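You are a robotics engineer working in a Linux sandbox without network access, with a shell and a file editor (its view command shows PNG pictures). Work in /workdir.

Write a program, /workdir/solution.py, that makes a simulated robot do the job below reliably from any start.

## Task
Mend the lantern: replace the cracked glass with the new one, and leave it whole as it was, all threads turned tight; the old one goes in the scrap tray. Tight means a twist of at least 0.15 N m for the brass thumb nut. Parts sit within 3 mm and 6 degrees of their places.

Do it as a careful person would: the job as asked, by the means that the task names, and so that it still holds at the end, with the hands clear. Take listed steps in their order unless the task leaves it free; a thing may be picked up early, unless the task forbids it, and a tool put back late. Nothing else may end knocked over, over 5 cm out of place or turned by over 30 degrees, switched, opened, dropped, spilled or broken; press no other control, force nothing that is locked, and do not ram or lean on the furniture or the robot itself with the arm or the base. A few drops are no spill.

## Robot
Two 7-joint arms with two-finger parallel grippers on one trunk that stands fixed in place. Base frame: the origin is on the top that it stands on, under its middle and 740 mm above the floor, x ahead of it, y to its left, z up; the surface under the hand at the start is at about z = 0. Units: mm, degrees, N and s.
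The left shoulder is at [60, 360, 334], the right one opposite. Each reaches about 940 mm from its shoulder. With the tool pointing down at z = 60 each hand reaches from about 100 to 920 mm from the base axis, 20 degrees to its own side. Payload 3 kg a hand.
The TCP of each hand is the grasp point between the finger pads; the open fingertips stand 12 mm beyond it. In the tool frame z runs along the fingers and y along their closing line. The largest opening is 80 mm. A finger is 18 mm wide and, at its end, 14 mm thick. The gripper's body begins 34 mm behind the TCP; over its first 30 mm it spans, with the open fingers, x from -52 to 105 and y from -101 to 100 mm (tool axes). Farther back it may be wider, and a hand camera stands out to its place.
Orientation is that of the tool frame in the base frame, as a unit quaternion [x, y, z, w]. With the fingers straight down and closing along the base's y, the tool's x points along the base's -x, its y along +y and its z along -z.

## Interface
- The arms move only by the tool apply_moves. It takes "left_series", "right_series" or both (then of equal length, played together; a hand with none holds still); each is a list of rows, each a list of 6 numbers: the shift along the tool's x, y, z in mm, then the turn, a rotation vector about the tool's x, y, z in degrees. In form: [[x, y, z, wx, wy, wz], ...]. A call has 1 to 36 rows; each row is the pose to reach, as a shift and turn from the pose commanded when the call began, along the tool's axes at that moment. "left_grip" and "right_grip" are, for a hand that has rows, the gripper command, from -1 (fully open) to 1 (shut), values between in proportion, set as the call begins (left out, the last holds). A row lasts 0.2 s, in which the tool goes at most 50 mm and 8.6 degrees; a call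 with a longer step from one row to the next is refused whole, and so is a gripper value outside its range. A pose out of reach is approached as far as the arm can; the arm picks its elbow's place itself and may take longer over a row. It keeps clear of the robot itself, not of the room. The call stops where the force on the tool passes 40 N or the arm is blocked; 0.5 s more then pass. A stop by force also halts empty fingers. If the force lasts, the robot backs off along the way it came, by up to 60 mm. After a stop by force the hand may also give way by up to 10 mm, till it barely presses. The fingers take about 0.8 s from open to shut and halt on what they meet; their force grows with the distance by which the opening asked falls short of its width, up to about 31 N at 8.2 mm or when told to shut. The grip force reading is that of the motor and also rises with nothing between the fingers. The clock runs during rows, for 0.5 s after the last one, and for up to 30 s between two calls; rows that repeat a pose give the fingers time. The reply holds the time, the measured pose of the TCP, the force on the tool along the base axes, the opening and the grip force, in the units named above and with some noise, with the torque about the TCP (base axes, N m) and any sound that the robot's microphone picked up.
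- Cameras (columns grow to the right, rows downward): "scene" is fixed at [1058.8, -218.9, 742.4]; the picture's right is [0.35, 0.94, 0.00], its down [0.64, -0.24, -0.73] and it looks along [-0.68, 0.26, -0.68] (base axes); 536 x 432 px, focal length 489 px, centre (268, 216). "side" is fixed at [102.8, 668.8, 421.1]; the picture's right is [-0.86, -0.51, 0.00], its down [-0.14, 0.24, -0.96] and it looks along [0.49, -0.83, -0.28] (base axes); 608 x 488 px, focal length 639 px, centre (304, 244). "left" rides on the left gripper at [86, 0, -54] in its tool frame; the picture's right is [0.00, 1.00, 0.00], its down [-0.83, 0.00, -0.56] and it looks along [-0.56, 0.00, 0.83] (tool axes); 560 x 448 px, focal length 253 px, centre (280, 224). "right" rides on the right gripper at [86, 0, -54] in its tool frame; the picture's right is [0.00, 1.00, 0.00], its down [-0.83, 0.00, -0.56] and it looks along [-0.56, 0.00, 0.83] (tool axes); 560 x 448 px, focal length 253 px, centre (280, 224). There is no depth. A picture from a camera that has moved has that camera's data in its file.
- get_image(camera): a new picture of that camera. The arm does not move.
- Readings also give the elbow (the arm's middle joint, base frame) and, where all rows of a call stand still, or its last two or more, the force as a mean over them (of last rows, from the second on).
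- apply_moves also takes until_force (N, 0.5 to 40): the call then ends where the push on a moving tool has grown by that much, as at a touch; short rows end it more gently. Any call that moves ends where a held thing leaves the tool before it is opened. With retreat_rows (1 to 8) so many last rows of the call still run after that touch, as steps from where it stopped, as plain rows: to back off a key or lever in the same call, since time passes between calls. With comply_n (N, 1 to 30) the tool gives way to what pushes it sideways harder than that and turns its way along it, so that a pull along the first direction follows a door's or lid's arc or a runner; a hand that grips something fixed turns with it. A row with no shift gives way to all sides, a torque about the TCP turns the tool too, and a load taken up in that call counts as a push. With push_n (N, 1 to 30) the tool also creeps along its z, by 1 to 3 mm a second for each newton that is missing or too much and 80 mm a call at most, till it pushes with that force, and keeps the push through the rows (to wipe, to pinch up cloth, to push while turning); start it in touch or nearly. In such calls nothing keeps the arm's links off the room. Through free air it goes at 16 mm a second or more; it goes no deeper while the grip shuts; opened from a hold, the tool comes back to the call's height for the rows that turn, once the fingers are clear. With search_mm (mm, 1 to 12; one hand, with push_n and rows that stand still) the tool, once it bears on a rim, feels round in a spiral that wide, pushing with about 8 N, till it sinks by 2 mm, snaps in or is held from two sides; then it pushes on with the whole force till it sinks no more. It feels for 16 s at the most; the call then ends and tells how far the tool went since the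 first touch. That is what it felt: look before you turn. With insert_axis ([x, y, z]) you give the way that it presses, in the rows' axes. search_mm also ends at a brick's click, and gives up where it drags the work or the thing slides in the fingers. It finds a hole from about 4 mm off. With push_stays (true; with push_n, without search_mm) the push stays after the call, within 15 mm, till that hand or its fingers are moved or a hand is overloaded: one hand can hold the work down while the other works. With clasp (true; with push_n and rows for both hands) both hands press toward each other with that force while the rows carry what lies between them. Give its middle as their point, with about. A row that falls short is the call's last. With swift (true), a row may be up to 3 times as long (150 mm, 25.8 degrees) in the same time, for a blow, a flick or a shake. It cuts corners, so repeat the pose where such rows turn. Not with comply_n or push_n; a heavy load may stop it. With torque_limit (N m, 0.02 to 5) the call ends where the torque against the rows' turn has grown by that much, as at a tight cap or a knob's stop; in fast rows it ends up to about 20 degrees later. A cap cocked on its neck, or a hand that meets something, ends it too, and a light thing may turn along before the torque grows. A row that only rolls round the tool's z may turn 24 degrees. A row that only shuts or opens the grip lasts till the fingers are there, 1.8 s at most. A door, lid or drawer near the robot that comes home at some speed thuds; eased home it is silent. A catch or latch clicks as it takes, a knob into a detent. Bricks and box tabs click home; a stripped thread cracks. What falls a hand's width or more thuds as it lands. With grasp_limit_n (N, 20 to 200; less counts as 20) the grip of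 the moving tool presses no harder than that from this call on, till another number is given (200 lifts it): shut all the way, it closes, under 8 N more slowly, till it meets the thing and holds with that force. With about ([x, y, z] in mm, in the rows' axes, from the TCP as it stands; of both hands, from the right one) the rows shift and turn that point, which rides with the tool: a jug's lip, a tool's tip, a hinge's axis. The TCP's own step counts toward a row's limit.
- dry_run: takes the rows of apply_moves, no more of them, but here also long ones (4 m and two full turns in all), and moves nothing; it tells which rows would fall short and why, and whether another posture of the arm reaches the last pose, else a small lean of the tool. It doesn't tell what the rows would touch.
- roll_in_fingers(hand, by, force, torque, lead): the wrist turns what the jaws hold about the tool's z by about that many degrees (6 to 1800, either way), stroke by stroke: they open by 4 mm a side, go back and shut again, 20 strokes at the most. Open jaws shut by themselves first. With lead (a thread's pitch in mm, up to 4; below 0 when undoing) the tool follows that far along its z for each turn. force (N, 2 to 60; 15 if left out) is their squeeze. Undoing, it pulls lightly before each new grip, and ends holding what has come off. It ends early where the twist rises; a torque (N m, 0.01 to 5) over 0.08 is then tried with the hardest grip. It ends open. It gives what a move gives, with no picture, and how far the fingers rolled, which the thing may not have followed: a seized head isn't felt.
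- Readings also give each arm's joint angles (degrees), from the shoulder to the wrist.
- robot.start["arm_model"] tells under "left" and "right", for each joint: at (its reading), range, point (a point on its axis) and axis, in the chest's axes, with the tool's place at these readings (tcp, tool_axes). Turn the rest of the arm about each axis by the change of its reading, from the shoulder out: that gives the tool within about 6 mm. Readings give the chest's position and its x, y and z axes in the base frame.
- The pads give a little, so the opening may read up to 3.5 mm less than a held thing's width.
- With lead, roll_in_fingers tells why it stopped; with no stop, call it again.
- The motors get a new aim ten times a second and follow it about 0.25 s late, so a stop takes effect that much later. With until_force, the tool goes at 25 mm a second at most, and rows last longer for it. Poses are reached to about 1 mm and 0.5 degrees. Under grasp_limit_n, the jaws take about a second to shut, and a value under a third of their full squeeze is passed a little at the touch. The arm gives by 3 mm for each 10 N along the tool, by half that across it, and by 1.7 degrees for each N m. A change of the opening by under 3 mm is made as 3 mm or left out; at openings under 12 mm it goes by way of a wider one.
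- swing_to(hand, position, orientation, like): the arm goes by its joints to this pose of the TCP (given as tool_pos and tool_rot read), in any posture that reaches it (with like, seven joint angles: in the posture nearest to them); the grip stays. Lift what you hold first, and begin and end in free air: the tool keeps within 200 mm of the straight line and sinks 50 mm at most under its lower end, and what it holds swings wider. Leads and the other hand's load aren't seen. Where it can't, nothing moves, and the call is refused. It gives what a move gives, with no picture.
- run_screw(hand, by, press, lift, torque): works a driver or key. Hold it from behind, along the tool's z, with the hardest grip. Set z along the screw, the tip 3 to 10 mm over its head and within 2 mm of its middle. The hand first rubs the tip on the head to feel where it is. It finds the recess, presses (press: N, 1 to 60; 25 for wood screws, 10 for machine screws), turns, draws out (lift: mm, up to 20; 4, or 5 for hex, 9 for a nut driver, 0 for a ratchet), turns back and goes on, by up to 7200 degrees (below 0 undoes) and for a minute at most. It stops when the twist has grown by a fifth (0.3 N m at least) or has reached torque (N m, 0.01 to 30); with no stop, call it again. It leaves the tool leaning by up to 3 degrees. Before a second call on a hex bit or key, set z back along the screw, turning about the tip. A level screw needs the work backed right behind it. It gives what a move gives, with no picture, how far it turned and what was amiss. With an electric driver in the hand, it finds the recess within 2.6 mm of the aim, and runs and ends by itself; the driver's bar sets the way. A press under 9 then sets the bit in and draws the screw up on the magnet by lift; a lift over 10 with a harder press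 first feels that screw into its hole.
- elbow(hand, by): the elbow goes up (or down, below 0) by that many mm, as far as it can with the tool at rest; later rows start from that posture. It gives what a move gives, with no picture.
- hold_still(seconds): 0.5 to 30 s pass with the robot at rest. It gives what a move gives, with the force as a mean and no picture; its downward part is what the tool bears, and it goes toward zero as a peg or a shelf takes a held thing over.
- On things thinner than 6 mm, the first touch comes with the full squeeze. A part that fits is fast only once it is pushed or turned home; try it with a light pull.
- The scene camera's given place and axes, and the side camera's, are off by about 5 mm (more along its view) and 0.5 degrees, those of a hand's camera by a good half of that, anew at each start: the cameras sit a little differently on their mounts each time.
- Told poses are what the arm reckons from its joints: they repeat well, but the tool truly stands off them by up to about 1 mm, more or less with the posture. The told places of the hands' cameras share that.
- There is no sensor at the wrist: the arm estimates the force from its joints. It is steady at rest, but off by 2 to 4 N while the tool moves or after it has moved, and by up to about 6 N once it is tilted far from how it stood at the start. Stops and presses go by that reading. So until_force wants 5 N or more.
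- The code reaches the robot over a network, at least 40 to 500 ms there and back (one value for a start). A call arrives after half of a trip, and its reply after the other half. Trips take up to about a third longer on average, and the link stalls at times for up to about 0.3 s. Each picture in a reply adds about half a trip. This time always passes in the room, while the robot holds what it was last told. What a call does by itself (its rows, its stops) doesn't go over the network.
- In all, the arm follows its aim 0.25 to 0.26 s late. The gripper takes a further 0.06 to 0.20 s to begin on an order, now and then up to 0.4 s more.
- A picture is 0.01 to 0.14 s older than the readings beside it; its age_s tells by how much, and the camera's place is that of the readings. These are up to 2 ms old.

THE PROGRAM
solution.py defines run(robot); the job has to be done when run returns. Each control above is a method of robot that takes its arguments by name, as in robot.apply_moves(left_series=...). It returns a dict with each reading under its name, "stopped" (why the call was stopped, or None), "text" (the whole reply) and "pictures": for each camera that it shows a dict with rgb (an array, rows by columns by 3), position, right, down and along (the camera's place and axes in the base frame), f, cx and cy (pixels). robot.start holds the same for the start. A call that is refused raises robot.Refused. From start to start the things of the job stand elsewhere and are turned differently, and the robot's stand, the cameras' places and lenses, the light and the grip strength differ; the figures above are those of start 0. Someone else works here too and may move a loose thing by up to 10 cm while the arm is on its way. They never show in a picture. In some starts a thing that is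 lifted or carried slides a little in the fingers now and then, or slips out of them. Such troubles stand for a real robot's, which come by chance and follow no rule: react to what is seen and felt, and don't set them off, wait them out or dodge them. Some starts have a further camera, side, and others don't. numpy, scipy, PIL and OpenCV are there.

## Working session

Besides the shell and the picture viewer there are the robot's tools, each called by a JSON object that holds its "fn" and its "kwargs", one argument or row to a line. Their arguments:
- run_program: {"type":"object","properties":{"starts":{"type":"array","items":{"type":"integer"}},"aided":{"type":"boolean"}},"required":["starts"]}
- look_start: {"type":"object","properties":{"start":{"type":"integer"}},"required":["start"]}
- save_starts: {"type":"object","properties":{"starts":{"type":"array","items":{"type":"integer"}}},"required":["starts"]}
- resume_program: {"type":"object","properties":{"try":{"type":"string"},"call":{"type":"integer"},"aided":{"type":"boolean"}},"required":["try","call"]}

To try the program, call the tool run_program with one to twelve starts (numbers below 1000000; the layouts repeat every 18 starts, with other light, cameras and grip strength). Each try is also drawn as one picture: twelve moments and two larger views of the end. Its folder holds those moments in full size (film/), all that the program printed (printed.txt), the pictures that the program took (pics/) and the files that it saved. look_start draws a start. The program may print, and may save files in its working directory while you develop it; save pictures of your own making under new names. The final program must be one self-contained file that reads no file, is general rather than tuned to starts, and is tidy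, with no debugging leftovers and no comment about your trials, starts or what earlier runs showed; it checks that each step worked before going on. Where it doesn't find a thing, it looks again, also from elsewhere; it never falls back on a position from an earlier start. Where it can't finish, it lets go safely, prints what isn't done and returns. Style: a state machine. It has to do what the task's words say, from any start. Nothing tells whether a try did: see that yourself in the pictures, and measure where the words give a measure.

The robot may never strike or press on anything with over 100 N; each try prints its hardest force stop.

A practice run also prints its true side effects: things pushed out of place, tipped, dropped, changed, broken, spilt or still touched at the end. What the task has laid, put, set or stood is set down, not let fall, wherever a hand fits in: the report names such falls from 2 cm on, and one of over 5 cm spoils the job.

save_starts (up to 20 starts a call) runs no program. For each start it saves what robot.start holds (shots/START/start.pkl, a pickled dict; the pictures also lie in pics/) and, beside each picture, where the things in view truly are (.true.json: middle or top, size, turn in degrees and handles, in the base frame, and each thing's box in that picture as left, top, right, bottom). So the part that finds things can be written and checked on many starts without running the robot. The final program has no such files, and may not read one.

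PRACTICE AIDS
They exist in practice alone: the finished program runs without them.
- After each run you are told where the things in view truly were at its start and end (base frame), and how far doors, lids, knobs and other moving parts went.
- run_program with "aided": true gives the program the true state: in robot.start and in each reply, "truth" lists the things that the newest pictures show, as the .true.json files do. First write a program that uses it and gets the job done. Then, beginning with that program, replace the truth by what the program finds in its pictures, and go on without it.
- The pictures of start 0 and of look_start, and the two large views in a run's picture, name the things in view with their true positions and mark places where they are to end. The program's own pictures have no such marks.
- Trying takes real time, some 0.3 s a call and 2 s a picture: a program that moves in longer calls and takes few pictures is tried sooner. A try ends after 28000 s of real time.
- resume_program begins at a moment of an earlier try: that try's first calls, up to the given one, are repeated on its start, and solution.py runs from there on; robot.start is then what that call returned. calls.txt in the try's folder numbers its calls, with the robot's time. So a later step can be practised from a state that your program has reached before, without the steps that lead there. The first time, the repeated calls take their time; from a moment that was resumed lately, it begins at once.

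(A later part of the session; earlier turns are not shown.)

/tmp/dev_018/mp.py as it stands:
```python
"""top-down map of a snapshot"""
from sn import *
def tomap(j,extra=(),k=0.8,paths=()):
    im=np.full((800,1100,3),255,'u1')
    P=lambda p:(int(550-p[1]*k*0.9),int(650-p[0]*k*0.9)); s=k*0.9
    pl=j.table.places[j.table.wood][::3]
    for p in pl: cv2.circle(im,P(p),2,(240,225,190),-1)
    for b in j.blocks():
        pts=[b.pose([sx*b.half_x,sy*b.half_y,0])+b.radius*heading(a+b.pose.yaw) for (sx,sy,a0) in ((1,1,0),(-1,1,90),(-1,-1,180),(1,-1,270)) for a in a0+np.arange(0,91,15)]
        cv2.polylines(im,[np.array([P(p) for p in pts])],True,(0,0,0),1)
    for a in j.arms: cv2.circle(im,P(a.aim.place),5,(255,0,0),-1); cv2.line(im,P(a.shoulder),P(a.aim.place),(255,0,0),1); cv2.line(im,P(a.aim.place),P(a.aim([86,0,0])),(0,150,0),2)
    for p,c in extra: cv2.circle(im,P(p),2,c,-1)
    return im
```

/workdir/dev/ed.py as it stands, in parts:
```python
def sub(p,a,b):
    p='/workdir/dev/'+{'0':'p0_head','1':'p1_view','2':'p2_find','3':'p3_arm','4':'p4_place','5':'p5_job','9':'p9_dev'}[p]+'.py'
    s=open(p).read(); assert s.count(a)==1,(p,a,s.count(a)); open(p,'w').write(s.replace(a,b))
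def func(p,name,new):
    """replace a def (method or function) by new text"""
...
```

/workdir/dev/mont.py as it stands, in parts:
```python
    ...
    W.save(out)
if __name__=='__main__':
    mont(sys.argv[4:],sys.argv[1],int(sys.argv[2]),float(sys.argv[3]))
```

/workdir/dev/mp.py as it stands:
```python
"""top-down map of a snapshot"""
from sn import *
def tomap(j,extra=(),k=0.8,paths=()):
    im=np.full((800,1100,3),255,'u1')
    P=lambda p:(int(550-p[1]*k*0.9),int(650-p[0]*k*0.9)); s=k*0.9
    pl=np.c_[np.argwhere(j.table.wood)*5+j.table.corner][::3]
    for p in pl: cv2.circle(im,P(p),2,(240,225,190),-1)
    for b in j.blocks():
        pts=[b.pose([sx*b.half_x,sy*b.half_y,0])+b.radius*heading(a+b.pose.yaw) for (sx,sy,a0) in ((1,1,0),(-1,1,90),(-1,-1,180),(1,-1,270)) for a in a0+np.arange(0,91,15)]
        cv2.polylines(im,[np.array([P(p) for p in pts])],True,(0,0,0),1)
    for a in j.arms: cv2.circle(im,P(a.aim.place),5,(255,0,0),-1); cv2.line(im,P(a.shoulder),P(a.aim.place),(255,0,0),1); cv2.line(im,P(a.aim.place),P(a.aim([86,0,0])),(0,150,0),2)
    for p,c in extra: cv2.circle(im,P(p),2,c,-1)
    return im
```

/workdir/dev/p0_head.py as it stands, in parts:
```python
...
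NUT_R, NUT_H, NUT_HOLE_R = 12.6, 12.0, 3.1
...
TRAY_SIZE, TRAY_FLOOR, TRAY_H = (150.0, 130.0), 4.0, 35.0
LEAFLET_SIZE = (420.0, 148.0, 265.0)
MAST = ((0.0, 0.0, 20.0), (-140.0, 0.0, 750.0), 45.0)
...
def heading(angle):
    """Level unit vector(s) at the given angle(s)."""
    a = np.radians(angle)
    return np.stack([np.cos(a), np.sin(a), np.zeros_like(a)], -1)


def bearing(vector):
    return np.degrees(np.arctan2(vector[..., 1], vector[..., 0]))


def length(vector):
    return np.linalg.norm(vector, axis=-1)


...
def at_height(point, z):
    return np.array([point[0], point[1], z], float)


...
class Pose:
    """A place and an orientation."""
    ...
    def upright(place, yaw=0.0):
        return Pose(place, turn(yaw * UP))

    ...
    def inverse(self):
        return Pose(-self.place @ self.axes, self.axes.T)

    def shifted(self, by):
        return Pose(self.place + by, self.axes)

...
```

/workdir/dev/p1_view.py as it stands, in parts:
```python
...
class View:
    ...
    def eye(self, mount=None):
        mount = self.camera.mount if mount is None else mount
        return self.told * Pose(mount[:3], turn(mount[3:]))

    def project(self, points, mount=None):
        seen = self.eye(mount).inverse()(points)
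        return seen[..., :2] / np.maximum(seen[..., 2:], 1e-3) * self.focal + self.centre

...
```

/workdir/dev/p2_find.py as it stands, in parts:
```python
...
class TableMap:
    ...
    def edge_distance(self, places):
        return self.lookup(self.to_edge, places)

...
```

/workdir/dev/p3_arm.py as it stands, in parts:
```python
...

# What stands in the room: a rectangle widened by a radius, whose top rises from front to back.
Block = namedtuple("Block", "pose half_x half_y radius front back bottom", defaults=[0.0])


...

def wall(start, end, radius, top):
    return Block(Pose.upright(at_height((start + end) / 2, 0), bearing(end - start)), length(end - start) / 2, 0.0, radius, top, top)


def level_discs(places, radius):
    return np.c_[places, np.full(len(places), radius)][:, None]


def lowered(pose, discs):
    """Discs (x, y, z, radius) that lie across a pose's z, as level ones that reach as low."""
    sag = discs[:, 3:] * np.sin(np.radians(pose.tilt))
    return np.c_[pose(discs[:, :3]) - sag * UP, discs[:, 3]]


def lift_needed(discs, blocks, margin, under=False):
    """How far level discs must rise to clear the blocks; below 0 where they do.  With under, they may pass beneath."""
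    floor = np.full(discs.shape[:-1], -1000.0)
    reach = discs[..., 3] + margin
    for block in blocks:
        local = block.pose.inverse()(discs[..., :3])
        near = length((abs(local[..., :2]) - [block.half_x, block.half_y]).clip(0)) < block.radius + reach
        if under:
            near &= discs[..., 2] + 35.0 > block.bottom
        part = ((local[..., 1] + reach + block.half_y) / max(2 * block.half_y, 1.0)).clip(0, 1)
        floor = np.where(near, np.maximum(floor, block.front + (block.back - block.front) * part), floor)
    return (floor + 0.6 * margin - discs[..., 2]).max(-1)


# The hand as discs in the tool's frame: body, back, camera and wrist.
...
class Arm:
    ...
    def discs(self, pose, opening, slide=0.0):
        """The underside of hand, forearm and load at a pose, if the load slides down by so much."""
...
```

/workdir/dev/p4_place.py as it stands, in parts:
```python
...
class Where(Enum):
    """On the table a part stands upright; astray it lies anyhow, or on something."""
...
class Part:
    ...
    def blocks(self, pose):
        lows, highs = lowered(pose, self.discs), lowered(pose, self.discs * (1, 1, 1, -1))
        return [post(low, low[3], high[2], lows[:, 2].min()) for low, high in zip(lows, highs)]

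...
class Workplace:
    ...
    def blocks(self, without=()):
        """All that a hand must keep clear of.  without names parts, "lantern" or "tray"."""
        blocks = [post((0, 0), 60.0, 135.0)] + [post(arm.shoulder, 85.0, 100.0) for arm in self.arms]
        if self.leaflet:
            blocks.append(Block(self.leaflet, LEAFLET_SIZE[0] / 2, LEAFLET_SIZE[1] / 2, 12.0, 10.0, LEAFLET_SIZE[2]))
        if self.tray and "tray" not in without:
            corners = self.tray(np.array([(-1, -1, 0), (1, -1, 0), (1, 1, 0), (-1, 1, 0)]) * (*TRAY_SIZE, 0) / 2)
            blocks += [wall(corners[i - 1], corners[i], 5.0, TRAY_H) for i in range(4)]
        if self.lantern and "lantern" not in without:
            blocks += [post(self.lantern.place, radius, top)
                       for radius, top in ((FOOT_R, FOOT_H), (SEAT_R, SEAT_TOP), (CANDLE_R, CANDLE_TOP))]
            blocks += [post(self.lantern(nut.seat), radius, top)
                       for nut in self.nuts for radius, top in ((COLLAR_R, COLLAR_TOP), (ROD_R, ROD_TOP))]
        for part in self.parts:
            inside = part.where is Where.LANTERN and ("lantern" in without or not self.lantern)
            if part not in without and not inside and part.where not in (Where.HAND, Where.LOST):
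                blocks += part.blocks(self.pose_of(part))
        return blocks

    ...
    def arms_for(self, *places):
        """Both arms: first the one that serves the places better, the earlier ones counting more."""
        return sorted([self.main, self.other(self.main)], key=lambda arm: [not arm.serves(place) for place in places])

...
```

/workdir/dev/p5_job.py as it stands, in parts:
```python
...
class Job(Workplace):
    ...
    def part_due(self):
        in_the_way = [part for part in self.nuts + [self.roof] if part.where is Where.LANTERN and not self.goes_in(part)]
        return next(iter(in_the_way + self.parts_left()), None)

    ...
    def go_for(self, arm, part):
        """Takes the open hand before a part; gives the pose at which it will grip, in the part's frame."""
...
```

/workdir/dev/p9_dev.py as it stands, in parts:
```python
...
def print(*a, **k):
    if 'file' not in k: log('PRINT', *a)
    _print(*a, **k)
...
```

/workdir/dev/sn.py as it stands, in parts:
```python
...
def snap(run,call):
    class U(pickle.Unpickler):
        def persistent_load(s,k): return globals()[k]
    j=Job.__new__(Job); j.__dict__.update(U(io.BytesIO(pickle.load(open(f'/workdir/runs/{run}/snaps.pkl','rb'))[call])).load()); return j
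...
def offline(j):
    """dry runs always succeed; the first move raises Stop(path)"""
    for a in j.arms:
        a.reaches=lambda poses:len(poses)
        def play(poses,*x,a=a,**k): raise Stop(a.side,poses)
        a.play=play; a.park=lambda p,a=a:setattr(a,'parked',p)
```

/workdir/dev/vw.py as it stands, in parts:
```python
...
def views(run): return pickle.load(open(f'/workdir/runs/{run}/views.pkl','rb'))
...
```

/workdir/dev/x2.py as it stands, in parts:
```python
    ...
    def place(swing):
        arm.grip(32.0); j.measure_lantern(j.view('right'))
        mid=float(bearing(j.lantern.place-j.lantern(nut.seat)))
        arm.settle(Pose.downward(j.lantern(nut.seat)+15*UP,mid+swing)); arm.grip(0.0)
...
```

View /workdir/v/m.png

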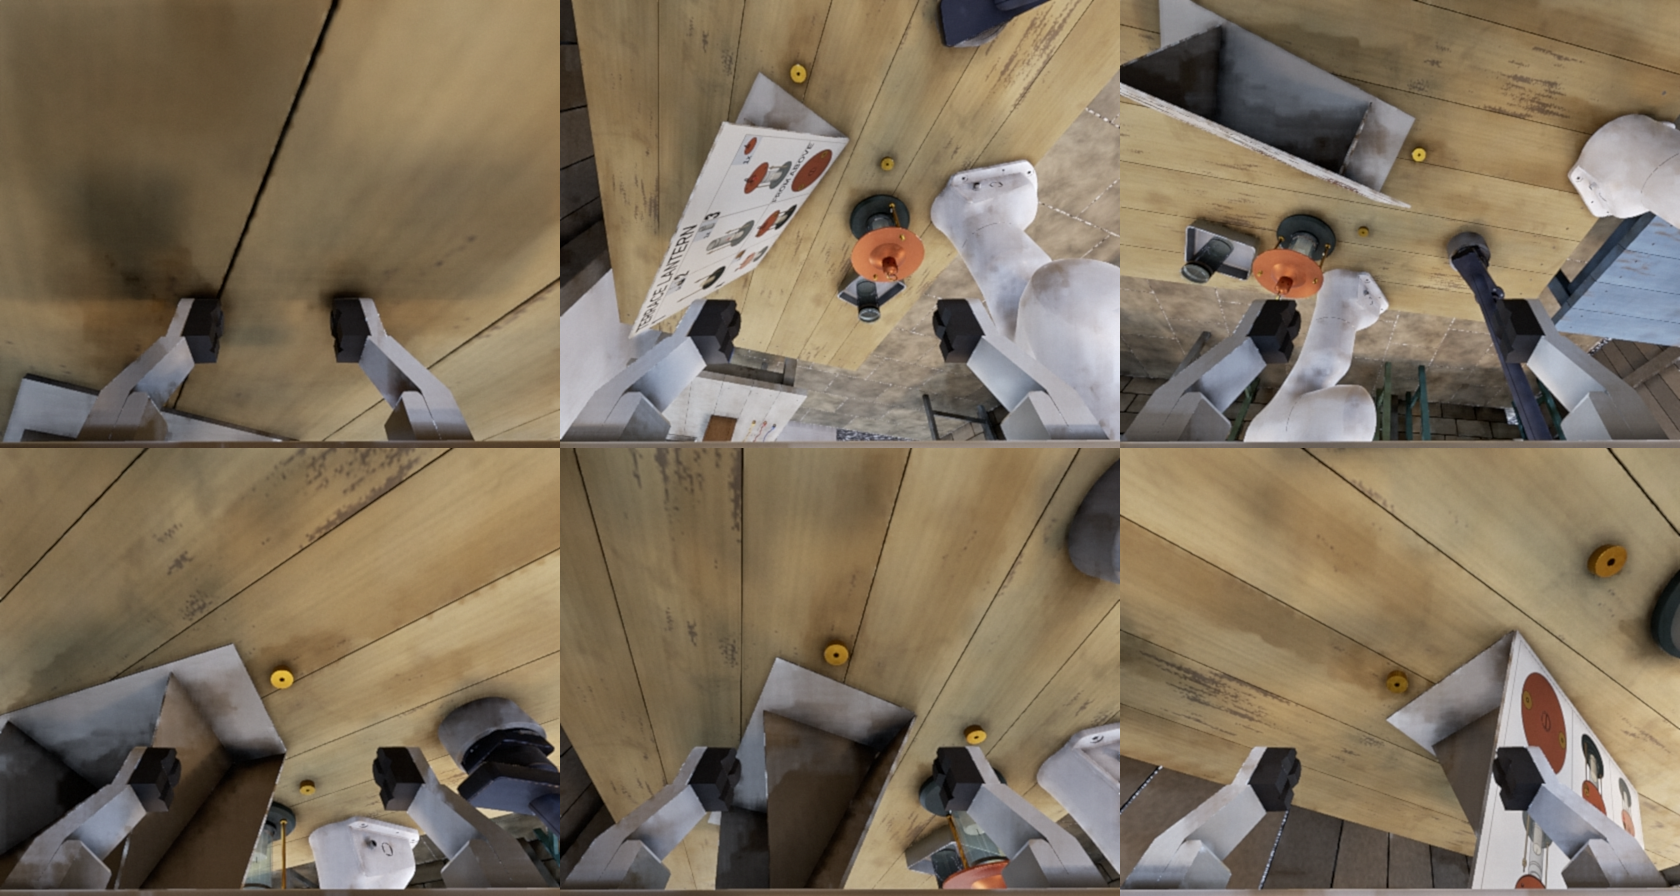

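```bash
cd /workdir; grep -n "class View" -A75 dev/p1_view.py | grep -n "def " ; cat > /tmp/a.py <<'E'
import sys; sys.path.insert(0,'/workdir/dev')
from mp import *
V=views('026_start115')
L=Pose.upright((470,137,0),-149).shifted(0); L=Pose(L((0,-96.5+74,0)),L.axes)
print('true block centre',L.place)
def ray(v,px):
    e=v.eye(); d=e.axes@np.r_[(np.array(px)-v.centre)/v.focal,1]; return e.place,d
def onz(v,px,z=1):
    o,d=ray(v,px); return L.inverse()(o+d*(z-o[2])/d[2])
v=mkv(V[91]); print([onz(v,p) for p in ((170,225),(235,197),(286,303),(228,310),(8,272))])
v=mkv(V[92]); print([onz(v,p) for p in ((204,263),(216,209),(355,269))])
v=mkv(V[90]); print([onz(v,p) for p in ((252,102),(294,118),(105,27))])
ims=[]
for n in (89,90,91,92,93):
    v=mkv(V[n]); im=v.rgb.astype('u1').copy()
    def ln(a,b,c):
        P=v.project(L(np.linspace(a,b,40)))
        for p in P: cv2.circle(im,(int(p[0]),int(p[1])),1,c,-1)
    for s in (-1,1):
        ln((s*210,-74,0),(s*210,74,265),(255,0,0)); ln((s*135,105,0),(s*135,50,222),(0,255,0)); ln((s*135,-74,0),(s*135,105,0),(0,255,0))
    ln((-210,74,265),(210,74,265),(255,0,0)); ims.append(im[...,::-1])
cv2.imwrite('/workdir/v/m.png',np.vstack([np.hstack(ims[1:3]),np.hstack(ims[3:])]))
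E
python3 /tmp/a.py
```

```text
5:36-    def __init__(self, picture, camera, limbs=(), tool=None, opening=0.0, load=()):
14:45-    def showing_load(self):
19:50-    def eye(self, mount=None):
23:54-    def project(self, points, mount=None):
27:58-    def map(self, name):
32:63-    def make_map(self, name):
61:92-    def open_area(self):
true block centre [458.4 156.3   0. ]
[array([123.5, 104.4,   1. ]), array([211.9, 114. ,   1. ]), array([210. , -74.5,   1. ]), array([120.6, -61.8,   1. ]), array([-127.8,  107.5,    1. ])]
[array([123.7, 106. ,   1. ]), array([209.7, 118.2,   1. ]), array([203.1, -78.1,   1. ])]
[array([128.6, 107.4,   1. ]), array([209.8, 116.1,   1. ]), array([-119.4,  107.2,    1. ])]
```

View /workdir/v/m.png

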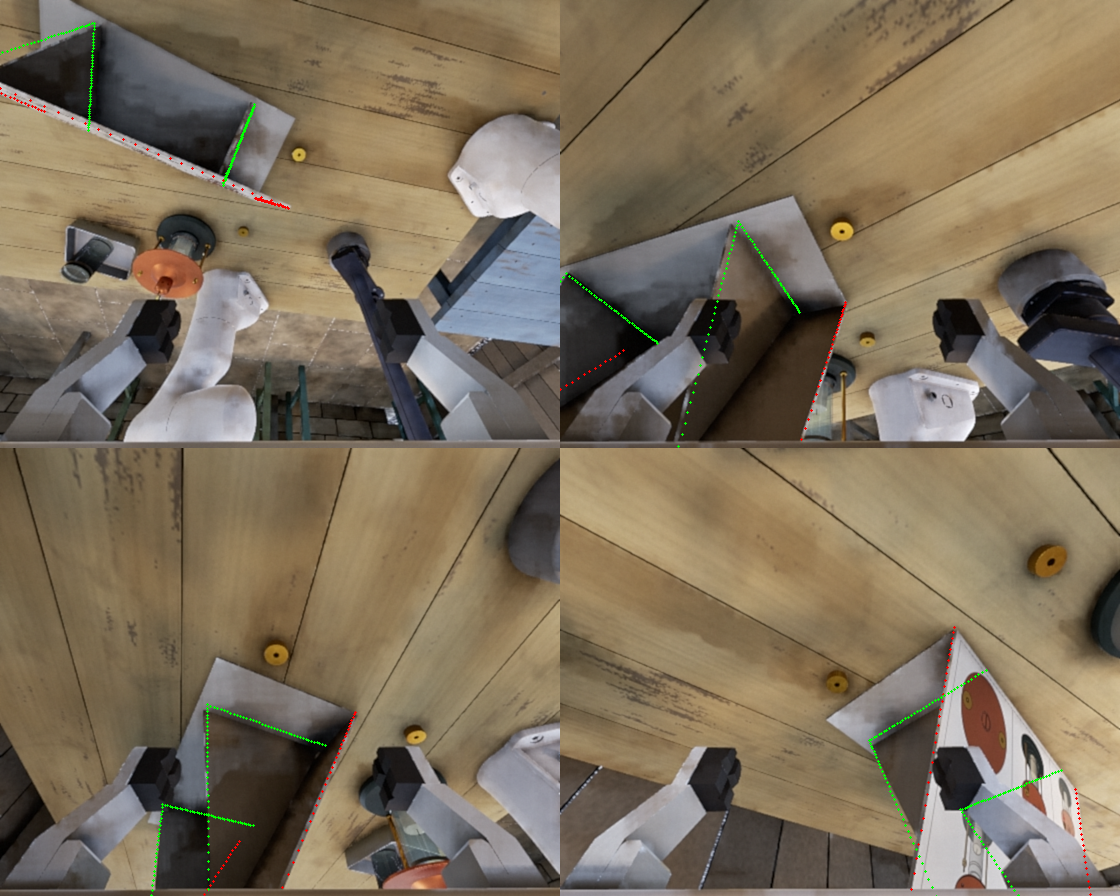

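```bash
cd /workdir; cp -r dev /tmp/dev_026; cat dev/ed.py; sed -n 28,135p dev/p1_view.py; sed -n 1,30p dev/p2_find.py
```

```text
def sub(p,a,b):
    p='/workdir/dev/'+{'0':'p0_head','1':'p1_view','2':'p2_find','3':'p3_arm','4':'p4_place','5':'p5_job','9':'p9_dev'}[p]+'.py'
    s=open(p).read(); assert s.count(a)==1,(p,a,s.count(a)); open(p,'w').write(s.replace(a,b))
def func(p,name,new):
    """replace a def (method or function) by new text"""
    import re
    p='/workdir/dev/'+{'0':'p0_head','1':'p1_view','2':'p2_find','3':'p3_arm','4':'p4_place','5':'p5_job','9':'p9_dev'}[p]+'.py'
    L=open(p).read().split('\n'); I=[i for i,l in enumerate(L) if re.match(r'\s*def '+name+r'\(',l)]; assert len(I)==1,(name,I)
    i=I[0]; ind=len(L[i])-len(L[i].lstrip()); k=i+1
    while k<len(L) and (not L[k].strip() or len(L[k])-len(L[k].lstrip())>ind): k+=1
    while not L[k-1].strip(): k-=1
    if new.strip(): L[i:k]=new.strip('\n').split('\n')
    else: L[i:k+1]=[]
    open(p,'w').write('\n'.join(L))
        self.wood = None
        self.calibrated = False


class View:
    """A picture, with what hides things in it: the robot's limbs (two ends and a radius each), the hand
    that carries the camera, and that hand's load (clouds of points)."""

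    def __init__(self, picture, camera, limbs=(), tool=None, opening=0.0, load=()):
        self.rgb = picture["rgb"].astype(np.float32)
        axes = np.array([picture["right"], picture["down"], picture["along"]]).T
        self.told = Pose(picture["position"], Rotation.from_matrix(axes).as_matrix())
        self.focal = picture["f"]
        self.centre = np.array([picture["cx"], picture["cy"]]) - 0.5
        self.camera, self.limbs, self.tool, self.opening, self.load = camera, limbs, tool, opening, load
        self.maps = {}

    def showing_load(self):
        view = copy.copy(self)
        view.load, view.maps = (), {name: values for name, values in self.maps.items() if name != "open"}
        return view

    def eye(self, mount=None):
        mount = self.camera.mount if mount is None else mount
        return self.told * Pose(mount[:3], turn(mount[3:]))

    def project(self, points, mount=None):
        seen = self.eye(mount).inverse()(points)
        return seen[..., :2] / np.maximum(seen[..., 2:], 1e-3) * self.focal + self.centre

    def map(self, name):
        if name not in self.maps:
            self.maps[name] = np.ascontiguousarray(self.make_map(name), np.float32)
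        return self.maps[name]

    def make_map(self, name):
        if name in CHANNELS:
            return cv2.GaussianBlur(self.rgb @ np.float32(CHANNELS[name]), (0, 0), 0.6)
        if name == "colour":
            colours = log_colour(self.rgb)
            return colours - (wood_colour(colours.reshape(-1, 3)) if self.camera.wood is None else self.camera.wood)
        if name == "open":
            return self.open_area()
        red, yellow, bright = np.moveaxis(self.map("colour"), -1, 0)
        if name == "is wood":
            return (abs(red - 0.01) < 0.08) & (abs(yellow - 0.03) < 0.1) & (bright > -0.9)
        if name == "is copper":
            return (red > 0.11) & (yellow < red + 0.15) & (yellow > -0.15)
        if name == "is smoky":
            return (bright < -0.5) & (red < 0.03)
        if name == "is brass":
            return (yellow > 0.3) & (yellow > red + 0.2)
        if name == "is dark":
            return (bright < -0.45) & (red < 0.0) & (yellow < -0.1)
        if name == "is grey":
            return (yellow < -0.19) & (red < 0.02)
        if name == "is paper":
            return (yellow < -0.17) & (red < 0.02) & (bright > -0.3)
        if name == "streak":
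            blue = np.log(self.map("frost").clip(-20) + 80.0)
            hat = cv2.morphologyEx(blue, cv2.MORPH_TOPHAT, cv2.getStructuringElement(cv2.MORPH_ELLIPSE, (9, 9)))
            return cv2.GaussianBlur(np.clip(hat / 0.25, 0.0, 1.0), (0, 0), 1.2)
        raise KeyError(name)

    def open_area(self):
        """One where the picture is not hidden by the robot."""
        ball = np.r_[ring(1.0, 0.0, 8), ring(0.7, 0.7, 6), ring(0.7, -0.7, 6)]
        bodies = [(np.linspace(start, end, 4)[:, None] + radius * ball).reshape(-1, 3) for start, end, radius in self.limbs]
        if self.tool is not None:
            gap, slack = self.opening / 2, 0.5 if self.camera.calibrated else 6.0
            boxes = [((-9, 9), (side * gap, side * (gap + 14)), (-10, 12)) for side in (-1, 1)]
            boxes += [((-11, 11), (side * (gap + 4), side * (gap + 30)), (-45, -10)) for side in (-1, 1)]
            boxes += [((-30, 22), (-100, 100), (-50, -36))]
            for box in boxes:
                spans = [(min(span) - slack, max(span) + slack) for span in box]
                bodies.append(self.tool(np.stack(np.meshgrid(*spans), -1).reshape(-1, 3)))
        area = np.zeros(self.rgb.shape[:2], np.uint8)
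        area[2:-2, 2:-2] = 1
        for points in bodies + list(self.load):
            points = points[self.eye().inverse()(points)[:, 2] > 10.0]
            if len(points):
                cv2.fillConvexPoly(area, cv2.convexHull(self.project(points).astype(np.int32)), 0)
        return area

    def read(self, name, pixels, method=cv2.INTER_LINEAR):
        """A map's values at pixels (an array of any shape by 2); zero outside the picture."""
        count = int(np.prod(pixels.shape[:-1]))
        flat = np.zeros((-(-count // 1024) * 1024, 2), np.float32)
        flat[:count] = pixels.reshape(-1, 2).clip(-99, 9999)
        values = cv2.remap(self.map(name), flat.reshape(-1, 1024, 2), None, method)
        return values.ravel()[:count].reshape(pixels.shape[:-1])


def learn_wood(views, place):
    """Takes the table's colour from round a place on it, in views of one camera.  Farther off, the floor may pass for it."""
    colours = []
    for view in views:
        pixels = view.project(grid(place, 160.0, 5.0))
        columns, rows = pixels[view.read("open", pixels) > 0.99].astype(int).T
        colours.append(log_colour(view.rgb)[rows, columns])
        view.maps = {}
    if sum(map(len, colours)) > 500:
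        views[0].camera.wood = wood_colour(np.concatenate(colours))


def share(views, name, points):
    """For each row of points: the mean of a map over those in sight, and what part of them is in sight."""
    total = sightings = 0.0

# ---------------------------------------------------------------------------------- finding things

WORK_CENTRE, WORK_REACH = np.array([350.0, 0.0, 0.0]), 700.0


def best_place(score, centre, reach, step, yaws=(0.0,), allowed=None):
    """The allowed upright pose with the highest score(places, yaw): on a grid, then on a finer one."""
    best = (0.0, at_height(centre, 0), 0.0)
    places, yaw_step = grid(centre, reach, step), (yaws[1] - yaws[0] if len(yaws) > 1 else 0.0)
    for _ in range(2):
        places = places[allowed(places)] if allowed else places
        for yaw in yaws if len(places) else ():
            values = score(places, yaw)
            if values.max() > best[0]:
                best = (float(values.max()), places[values.argmax()], float(yaw))
        places = grid(best[1], step, step / 4)
        yaws = np.unique(best[2] + yaw_step * np.linspace(-1, 1, 9))
    return Pose.upright(best[1], best[2]), best[0]


def toward_eye(view, places, radius, z, angles):
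    """Points round each place, at the given angles from the side that faces the camera."""
    return places[:, None] + radius * heading(bearing(view.eye().place - places)[:, None] + angles) + z * UP


def find_lantern(views, centre=WORK_CENTRE, reach=WORK_REACH):
    """The closed lantern: a copper disc of the roof's size with the dark foot showing beneath it."""
    def score(places, _):
        total = 0.0
```

```bash
cd /workdir; sed -n 135,150p dev/p1_view.py; cat > /tmp/e.py <<'E'
import sys; sys.path.insert(0,'/workdir/dev')
from ed import *
sub('3','''# What stands in the room: a rectangle widened by a radius, whose top rises from front to back.
Block = namedtuple("Block", "pose half_x half_y radius front back bottom", defaults=[0.0])
''','''# What stands in the room: a rectangle widened by a radius.  Its top rises from front to back; it is so deep under that.
Block = namedtuple("Block", "pose half_x half_y radius front back deep", defaults=[1000.0])
''')
func('3','post','''
def post(place, radius, top, deep=1000.0):
    return Block(Pose.upright(at_height(place, 0)), 0.0, 0.0, radius, top, top, deep)
''')
func('3','wall','''
def wall(start, end, radius, top):
    pose = Pose.upright(at_height((start + end) / 2, 0), bearing(end - start))
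    return Block(pose, length(end - start) / 2, 0.0, radius, top, top)


def leaflet_blocks(pose):
    """The leaning sheet, and the space between its ribs: under it and behind it."""
    width, depth, height = LEAFLET_SIZE
    behind = pose * Pose.upright((0, depth / 2 + RIB_BACK / 2, 0), 180.0)
    return [Block(pose, width / 2, depth / 2, 12.0, 10.0, height, 35.0),
            Block(pose, RIB_OFFSET, depth / 2, 12.0, 10.0, height),
            Block(behind, RIB_OFFSET, RIB_BACK / 2, 8.0, 10.0, height / 2)]
''')
func('3','lift_needed','''
def lift_needed(discs, blocks, margin, under=False):
    """How far level discs must rise to clear the blocks; below 0 where they do.  With under, small ones may pass beneath."""
    floor = np.full(discs.shape[:-1], -1000.0)
    reach = discs[..., 3] + margin
    for block in blocks:
        local, ends = block.pose.inverse()(discs[..., :3]), (-block.half_y, block.half_y + 1e-3)
        near = length((abs(local[..., :2]) - [block.half_x, block.half_y]).clip(0)) < block.radius + reach
        if under:
            bottom = np.interp(local[..., 1] - reach, ends, (block.front, block.back)) - block.deep
            near &= (discs[..., 2] + 35.0 > bottom) | (discs[..., 3] > 40.0)
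        floor = np.where(near, np.maximum(floor, np.interp(local[..., 1] + reach, ends, (block.front, block.back))), floor)
    return (floor + 0.6 * margin - discs[..., 2]).max(-1)
''')
sub('0','LEAFLET_SIZE = (420.0, 148.0, 265.0)','LEAFLET_SIZE, RIB_OFFSET, RIB_BACK = (420.0, 148.0, 265.0), 126.0, 33.0')
sub('4','post(low, low[3], high[2], lows[:, 2].min())','post(low, low[3], high[2], high[2] - lows[:, 2].min())')
sub('4','blocks.append(Block(self.leaflet, LEAFLET_SIZE[0] / 2, LEAFLET_SIZE[1] / 2, 12.0, 10.0, LEAFLET_SIZE[2]))','blocks += leaflet_blocks(self.leaflet)')
E
python3 /tmp/e.py; cat > dev/cov2.py <<'E'
"""coverage of grasps for a nut that lies on the table near its carry route or its spot"""
from mp import *
import time
rng=np.random.default_rng(0)
def study(run,N=24):
    S=[(int(l[1:].split()[0]),l) for l in open(f'/workdir/runs/{run}/dev.txt') if 'STATE PICK_UP nut' in l]
    j=snap(run,S[0][0]); offline(j); j.making_room=lambda a,p:iter([0])
    nuts=[n for n in j.nuts if n.where is Where.TABLE]; nut=nuts[0]; homes=[n.pose.place.copy() for n in nuts]
    def test(place):
        nut.pose=Pose.upright(place)
        for arm in j.arms_for(place):
            try: j.go_for(arm,nut)
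            except Stop as s: return True
            except Trouble: pass
        return False
    out=[]; res=[]
    for kind in 'rm':
        n=ok=0
        while n<N:
            h=homes[rng.integers(len(homes))]; rod=at_height(j.lantern(j.nuts[rng.integers(2)].seat),0)
            p=rod+(h-rod)*rng.random()+np.r_[rng.normal(0,20,2),0] if kind=='r' else h+rng.uniform(40,100)*heading(rng.uniform(0,360))
            if lift_needed(level_discs(p[None],NUT_R-3),j.blocks([nut]),0.0)[0]>0 or j.table.edge_distance(p[None])[0]<10: continue
            r=test(p); n+=1; ok+=r; out.append((p,(0,160,0) if r else (0,0,255)))
        res.append(n-ok)
    nut.pose=Pose.upright(homes[0]); im=tomap(j,out)
    c=(int(550-j.lantern.place[1]*0.72),int(650-j.lantern.place[0]*0.72))
    print(run,'fails route/moved of',N,res,flush=True)
    return cv2.copyMakeBorder(im,300,300,300,300,0)[c[1]+300-230:c[1]+300+230,c[0]+300-230:c[0]+300+230]
if __name__=='__main__':
    ims=[study(r) for r in sys.argv[2:]]
    while len(ims)%3: ims.append(ims[0]*0)
    cv2.imwrite(sys.argv[1],np.vstack([np.hstack(ims[i:i+3]) for i in range(0,len(ims),3)]))
E
ls runs/02[3-6]*/snaps.pkl | tr '\n' ' '; cat > /tmp/a.py <<'E'
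import sys; sys.path.insert(0,'/workdir/dev')
from mp import *
for run,call in (('026_start115',710),('026_start66',877)):
    j=snap(run,call); offline(j); j.making_room=lambda a,p:iter([0]); nut=j.part_due()
    try: j.go_for(j.arms[0],nut)
    except Stop as s: p=s.args[1][-1]; print('ok',p.place,p.yaw,180-p.tilt)
    except Trouble as t: print(t)
E
python3 /tmp/a.py
```

```text
    total = sightings = 0.0
    for view in views:
        pixels = view.project(points)
        in_sight = view.read("open", pixels)
        total = total + view.read(name, pixels) * in_sight
        sightings = sightings + in_sight
    seen = np.minimum(sightings, 1.0).mean(-1)
    return (total / np.maximum(sightings, 1.0)).mean(-1) / np.maximum(seen, 0.4), seen


# ---------------------------------------------------------------------------------- fitting outlines

# An edge belongs to an upright cylinder: its outline round both ends ("rim") or its two sides
# ("wall"), with the channel higher inside; or a stripe of any colour round its wall ("band") or on
# its top ("lip").  A solid hides what lies behind it.  A shape is taken as seen when, in each
# channel, the share of the edges in sight that match is enough; its last edge must be in sight.
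runs/023_start12/snaps.pkl runs/023_start14/snaps.pkl runs/023_start17/snaps.pkl runs/023_start7/snaps.pkl runs/023_start9/snaps.pkl runs/024_start39/snaps.pkl runs/024_start42/snaps.pkl runs/024_start43/snaps.pkl runs/024_start45/snaps.pkl runs/024_start46/snaps.pkl runs/024_start48/snaps.pkl runs/024_start50/snaps.pkl runs/024_start51/snaps.pkl runs/024_start61/snaps.pkl runs/025_start115/snaps.pkl runs/025_start133/snaps.pkl runs/025_start54/snaps.pkl runs/025_start55/snaps.pkl runs/025_start56/snaps.pkl runs/025_start57/snaps.pkl runs/025_start58/snaps.pkl runs/025_start59/snaps.pkl runs/025_start62/snaps.pkl runs/025_start65/snaps.pkl runs/025_start79/snaps.pkl runs/025_start97/snaps.pkl runs/026_start115/snaps.pkl runs/026_start60/snaps.pkl runs/026_start63/snaps.pkl runs/026_start64/snaps.pkl runs/026_start66/snaps.pkl runs/026_start67/snaps.pkl runs/026_start68/snaps.pkl runs/026_start69/snaps.pkl runs/026_start70/snaps.pkl runs/026_start71/snaps.pkl runs/026_start79/snaps.pkl runs/026_start97/snaps.pkl ok [254.4 -47.2 167.9] 45.10129808513719 12.000000000000028
the right arm finds no way
```

```bash
cd /workdir; (time python3 dev/cov2.py v/c1.png 025_start54 025_start55 025_start56 025_start57 025_start58 025_start59 > /tmp/c1.txt 2>&1) 2>/tmp/t1 & python3 dev/cov2.py v/c2.png 026_start60 026_start63 026_start64 026_start66 026_start68 026_start97 > /tmp/c2.txt 2>&1; wait; cat /tmp/c1.txt /tmp/c2.txt /tmp/t1; python3 -c "
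import cv2,numpy as np
cv2.imwrite('v/m.png',np.vstack([cv2.imread('v/c1.png'),cv2.imread('v/c2.png')]))"
```

```text
== /workdir/runs/025_start54
[462] 137/113 L137 R128; [488] 137/-164 L137 R128; [507] 136/-86 L136 R128; [528] 135/-8 L137 R128; [547] 134/73 L137 R128; [568] 134/153 L136 R128; [589] 133/-126 L136 R128; [610] 132/-41 L136 R128; [619] 132/-96 L136 R128; [628] 132/-150 L136 R128; [637] 132/154 L136 R128; [644] 131/102 L136 R128; [652] 131/99 L132 R128; [685] 137/146 131/99 L134 R128; [707] 137/-128 131/99 L134 R128; [724] 136/-39 131/99 L134 R128; [742] 135/52 131/99 L134 R128; [759] 134/142 131/99 L134 R128; [777] 134/-132 131/99 L135 R128; [793] 133/-42 131/99 L135 R128; [811] 132/43 131/99 L135 R128; [820] 132/-27 131/99 L135 R128; [829] 132/-98 131/99 L135 R128; [838] 132/-169 131/99 L135 R128; [849] 131/166 131/100 L135 R128; [860] 131/141 131/99 L136 R128; [869] 131/130 131/99 L133 R128; 
== /workdir/runs/025_start55

== /workdir/runs/025_start56
[458] 137/-61 L135 R128; [481] 137/-2 L135 R128; [502] 136/57 L135 R128; [523] 135/118 L134 R128; [544] 134/179 L134 R128; [563] 133/-122 L134 R128; [584] 132/-61 L133 R128; [591] 132/-122 L133 R128; [600] 132/179 L133 R128; [608] 132/119 L133 R128; [615] 132/58 L133 R128; [624] 132/-1 L133 R128; [631] 131/-61 L133 R128; [640] 131/-77 L130 R128; [675] 137/-122 131/-77 L131 R128; [697] 137/-41 131/-77 L131 R128; [713] 136/51 131/-77 L131 R128; [730] 135/141 131/-77 L131 R128; [748] 134/-130 131/-77 L131 R128; [766] 134/-40 131/-77 L131 R128; [783] 133/50 131/-77 L131 R128; [801] 132/138 131/-77 L131 R128; [808] 132/74 131/-77 L131 R128; [817] 132/3 131/-77 L131 R128; [826] 132/-60 131/-77 L131 R128; [833] 131/-131 131/-78 L132 R128; [843] 131/-139 131/-77 L128 R128; 
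== /workdir/runs/025_start57
[528] 137/-166 L137 R128; [554] 136/-143 L137 R128; [572] 136/-12 L136 R128; [593] 135/17 L136 R128; [614] 134/38 L136 R128; [631] 133/-133 L136 R128; [652] 133/-95 L135 R128; [673] 132/-71 L135 R128; [682] 131/-141 L135 R128; [691] 131/179 L135 R128; [701] 131/178 L133 R128; [736] 137/-147 131/178 L133 R128; [759] 137/-57 131/179 L133 R128; [777] 136/34 131/179 L133 R128; [795] 135/122 131/179 L133 R128; [812] 134/-147 131/179 L133 R128; [830] 134/-57 131/178 L134 R128; [848] 133/32 131/179 L134 R128; [866] 132/120 131/179 L134 R128; [873] 132/49 131/179 L134 R128; [880] 132/-16 131/178 L135 R128; [889] 132/-86 131/179 L134 R128; [898] 131/-150 131/178 L135 R128; [908] 131/-164 131/179 L135 R128; 
== /workdir/runs/025_start58
[513] 137/59 L134 R128; [539] 136/84 L134 R128; [550] 136/46 L134 R128; [571] 135/82 L134 R128; [591] 135/-171 L134 R128; [608] 134/27 L134 R128; [622] 134/-59 L134 R128; [639] 134/154 L134 R128; [659] 133/-84 L134 R128; [673] 133/-166 L134 R128; [694] 132/-143 L134 R128; [701] 132/152 L134 R128; [710] 131/84 L134 R128; [720] 131/58 L134 R128; [728] 131/45 L134 R128; [764] 137/-141 131/44 L135 R128; [787] 137/-56 131/45 L134 R128; [805] 136/34 131/45 L134 R128; [823] 135/124 131/45 L134 R128; [841] 134/-146 131/45 L134 R128; [859] 134/-57 131/44 L134 R128; [877] 133/35 131/45 L133 R128; [895] 132/124 131/45 L133 R128; [904] 132/54 131/45 L133 R128; [913] 132/-11 131/45 L133 R128; [922] 132/-81 131/45 L133 R128; [929] 131/-140 131/45 L133 R128; [939] 131/-150 131/45 L133 R128; 
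== /workdir/runs/025_start59
[554] 137/-70 L136 R128; [580] 137/18 L136 R128; [591] 137/-5 L136 R128; [605] 136/-92 L136 R128; [626] 136/3 L136 R128; [647] 135/92 L136 R128; [668] 134/-178 L136 R128; [687] 133/-87 L136 R128; [708] 133/1 L136 R128; [717] 132/-53 L136 R128; [726] 132/-108 L136 R128; [735] 132/-166 L137 R128; [744] 132/136 L137 R128; [753] 132/82 L137 R128; [762] 132/26 L137 R128; [771] 132/-29 L137 R128; [780] 131/-81 L137 R128; [822] 137/129 131/-81 L137 R128; [845] 137/-146 131/-82 L137 R128; [865] 136/-23 131/-81 L136 R128; [883] 135/53 131/-81 L136 R128; [901] 134/143 131/-81 L136 R128; [919] 134/-126 131/-82 L136 R128; [937] 133/-35 131/-81 L135 R128; [953] 132/54 131/-81 L135 R128; [961] 132/-10 131/-81 L135 R128; [970] 132/-80 131/-81 L135 R128; [979] 132/-145 131/-81 L135 R128; [988] 131/145 131/-81 L135 R128; [998] 131/115 131/-81 L135 R128; 
025_start54 fails route/moved of 24 [0, 1]
Traceback (most recent call last):
  File "/workdir/dev/cov2.py", line 30, in <module>
    ims=[study(r) for r in sys.argv[2:]]
         ~~~~~^^^
  File "/workdir/dev/cov2.py", line 7, in study
    j=snap(run,S[0][0]); offline(j); j.making_room=lambda a,p:iter([0])
               ~^^^
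IndexError: list index out of range
== /workdir/runs/026_start60
[484] 137/-42 L139 R128; [500] 137/-140 L139 R128; [523] 136/-101 L139 R128; [534] 136/-142 L139 R128; [555] 135/-119 L140 R128; [573] 134/-23 L140 R128; [594] 134/16 L141 R128; [615] 133/35 L141 R128; [636] 132/61 L141 R128; [645] 132/-7 L141 R128; [654] 131/-50 L141 R128; [664] 131/-55 L141 R128; [733] 137/148 131/-55 L141 R128; [755] 137/-128 131/-55 L141 R128; [771] 136/-39 131/-56 L142 R128; [789] 135/51 131/-56 L142 R128; [807] 134/141 131/-56 L142 R128; [825] 134/-129 131/-55 L141 R128; [843] 133/-39 131/-55 L141 R128; [861] 132/50 131/-56 L142 R128; [870] 132/-15 131/-56 L142 R128; [879] 132/-85 131/-56 L142 R128; [888] 132/-150 131/-56 L142 R128; [897] 131/140 131/-55 L142 R128; [905] 131/133 131/-55 L142 R128; 
== /workdir/runs/026_start63
[481] 137/-146 L140 R128; [504] 137/-57 L140 R128; [522] 136/65 L140 R128; [540] 135/142 L140 R128; [557] 134/-126 L140 R128; [575] 134/-9 L140 R128; [590] 133/143 L141 R128; [608] 132/-131 L141 R128; [624] 132/-42 L141 R128; [633] 131/-111 L141 R128; [643] 131/-161 L139 R128; [678] 137/163 131/-161 L141 R128; [699] 137/-117 131/-161 L141 R128; [713] 136/132 131/-161 L141 R128; [731] 136/-151 131/-161 L141 R128; [747] 135/-60 131/-161 L141 R128; [765] 134/30 131/-161 L141 R128; [783] 133/113 131/-161 L141 R128; [799] 132/-168 131/-161 L141 R128; [816] 132/-86 131/-161 L142 R128; [825] 132/-153 131/-161 L142 R128; [835] 131/151 131/-161 L142 R128; 
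== /workdir/runs/026_start64
[532] 137/118 L137 R128; [554] 137/-43 L137 R128; [574] 136/120 L138 R128; [588] 136/13 L138 R128; [609] 135/70 L138 R128; [620] 135/46 L138 R128; [641] 135/158 L138 R128; [662] 134/-132 L138 R128; [683] 133/-63 L138 R128; [702] 132/-4 L138 R128; [711] 132/-65 L139 R128; [718] 132/-125 L139 R128; [727] 132/175 L139 R128; [736] 131/121 L139 R128; [746] 131/115 L139 R128; [757] 131/108 L139 R128; [766] 131/104 L139 R128; [800] 137/-151 131/105 L139 R128; [815] 137/178 131/105 L139 R128; [833] 137/-100 131/104 L139 R128; [849] 136/-11 131/104 L139 R128; [867] 135/79 131/104 L139 R128; [884] 135/-108 131/104 L139 R128; [902] 134/-10 131/105 L138 R128; [919] 133/-175 131/104 L138 R128; [933] 133/60 131/104 L138 R128; [950] 132/145 131/105 L137 R128; [961] 132/125 131/104 L137 R128; [970] 132/55 131/105 L136 R128; [979] 132/0 131/105 L136 R128; [988] 132/-70 131/105 L136 R128; [995] 131/-143 131/104 L136 R128; [1006] 131/-153 131/104 L136 R128; [1016] 131/-162 131/104 L136 R128; 
== /workdir/runs/026_start66
[562] 137/26 L139 R128; [588] 137/137 L139 R128; [599] 137/121 L139 R128; [619] 136/-68 L139 R128; [638] 135/47 L139 R128; [650] 135/-43 L139 R128; [671] 135/93 L139 R128; [682] 134/64 L139 R128; [703] 134/-179 L140 R128; [714] 134/171 L140 R128; [731] 133/31 L140 R128; [745] 133/-65 L140 R128; [766] 132/46 L139 R128; [775] 132/-1 L140 R128; [784] 132/-45 L140 R128; [795] 132/-73 L140 R128; [804] 132/-136 L140 R128; [813] 132/169 L140 R128; [820] 132/114 L140 R128; [827] 131/57 L140 R128; [837] 131/16 L140 R128; 
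== /workdir/runs/026_start68
[580] 137/29 L140 R128; [596] 137/3 L140 R128; [617] 137/94 L140 R128; [638] 136/-179 L140 R128; [655] 135/22 L141 R128; [676] 135/116 L141 R128; [696] 134/-164 L141 R128; [707] 134/165 L142 R128; [728] 133/-111 L142 R128; [749] 132/-31 L142 R128; [760] 132/-86 L143 R128; [768] 132/-137 L143 R128; [777] 132/169 L143 R128; [785] 132/114 L143 R128; [792] 131/59 L143 R128; [802] 131/21 L143 R128; [835] 137/-51 131/21 L143 R128; [858] 137/33 131/21 L143 R128; [876] 136/123 131/21 L143 R128; [894] 135/-148 131/22 L143 R128; [912] 134/-59 131/21 L144 R128; [930] 134/29 131/21 L144 R128; [941] 134/-14 131/21 L144 R128; [959] 133/74 131/21 L144 R128; [968] 133/4 131/21 L144 R128; [977] 132/-60 131/21 L144 R128; [986] 132/-130 131/21 L144 R128; [995] 132/165 131/21 L144 R128; [1004] 132/94 131/21 L144 R128; [1011] 132/30 131/21 L144 R128; [1018] 131/-41 131/21 L144 R128; [1028] 131/-64 131/21 L144 R128; 
== /workdir/runs/026_start97
[690] 137/-113 L-135 R128; [711] 137/-40 L-134 R128; [729] 136/51 L-134 R128; [747] 135/142 L-134 R128; [767] 134/-114 L-134 R128; [785] 134/-39 L-134 R128; [803] 133/51 L-134 R128; [821] 132/140 L-134 R128; [830] 132/76 L-134 R128; [848] 131/-126 L-134 R128; [901] 131/-126 137/110 L-134 R128; [933] 131/-127 137/167 L-134 R128; [958] 131/-126 136/-149 L-134 R128; [985] 131/-126 135/-104 L-134 R128; [1012] 131/-127 134/-57 L-134 R128; [1035] 131/-126 133/79 L-134 R128; [1062] 131/-127 132/121 L-133 R128; [1089] 131/-127 132/166 L-133 R128; [1098] 131/-127 131/124 L-133 R128; [1108] 131/-127 131/96 L-133 R128; 
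026_start60 fails route/moved of 24 [2, 1]
026_start63 fails route/moved of 24 [4, 1]
026_start64 fails route/moved of 24 [0, 1]
026_start66 fails route/moved of 24 [4, 1]
026_start68 fails route/moved of 24 [3, 0]
026_start97 fails route/moved of 24 [10, 0]

real	0m47.971s
user	0m46.735s
sys	0m0.353s[ WARN:0@0.007] global loadsave.cpp:275 findDecoder imread_('v/c1.png'): can't open/read file: check file path/integrity
Traceback (most recent call last):
  File "<string>", line 3, in <module>
    cv2.imwrite('v/m.png',np.vstack([cv2.imread('v/c1.png'),cv2.imread('v/c2.png')]))
                          ~~~~~~~~~^^^^^^^^^^^^^^^^^^^^^^^^^^^^^^^^^^^^^^^^^^^^^^^^^
ValueError: all the input arrays must have same number of dimensions, but the array at index 0 has 2 dimension(s) and the array at index 1 has 3 dimension(s)
```

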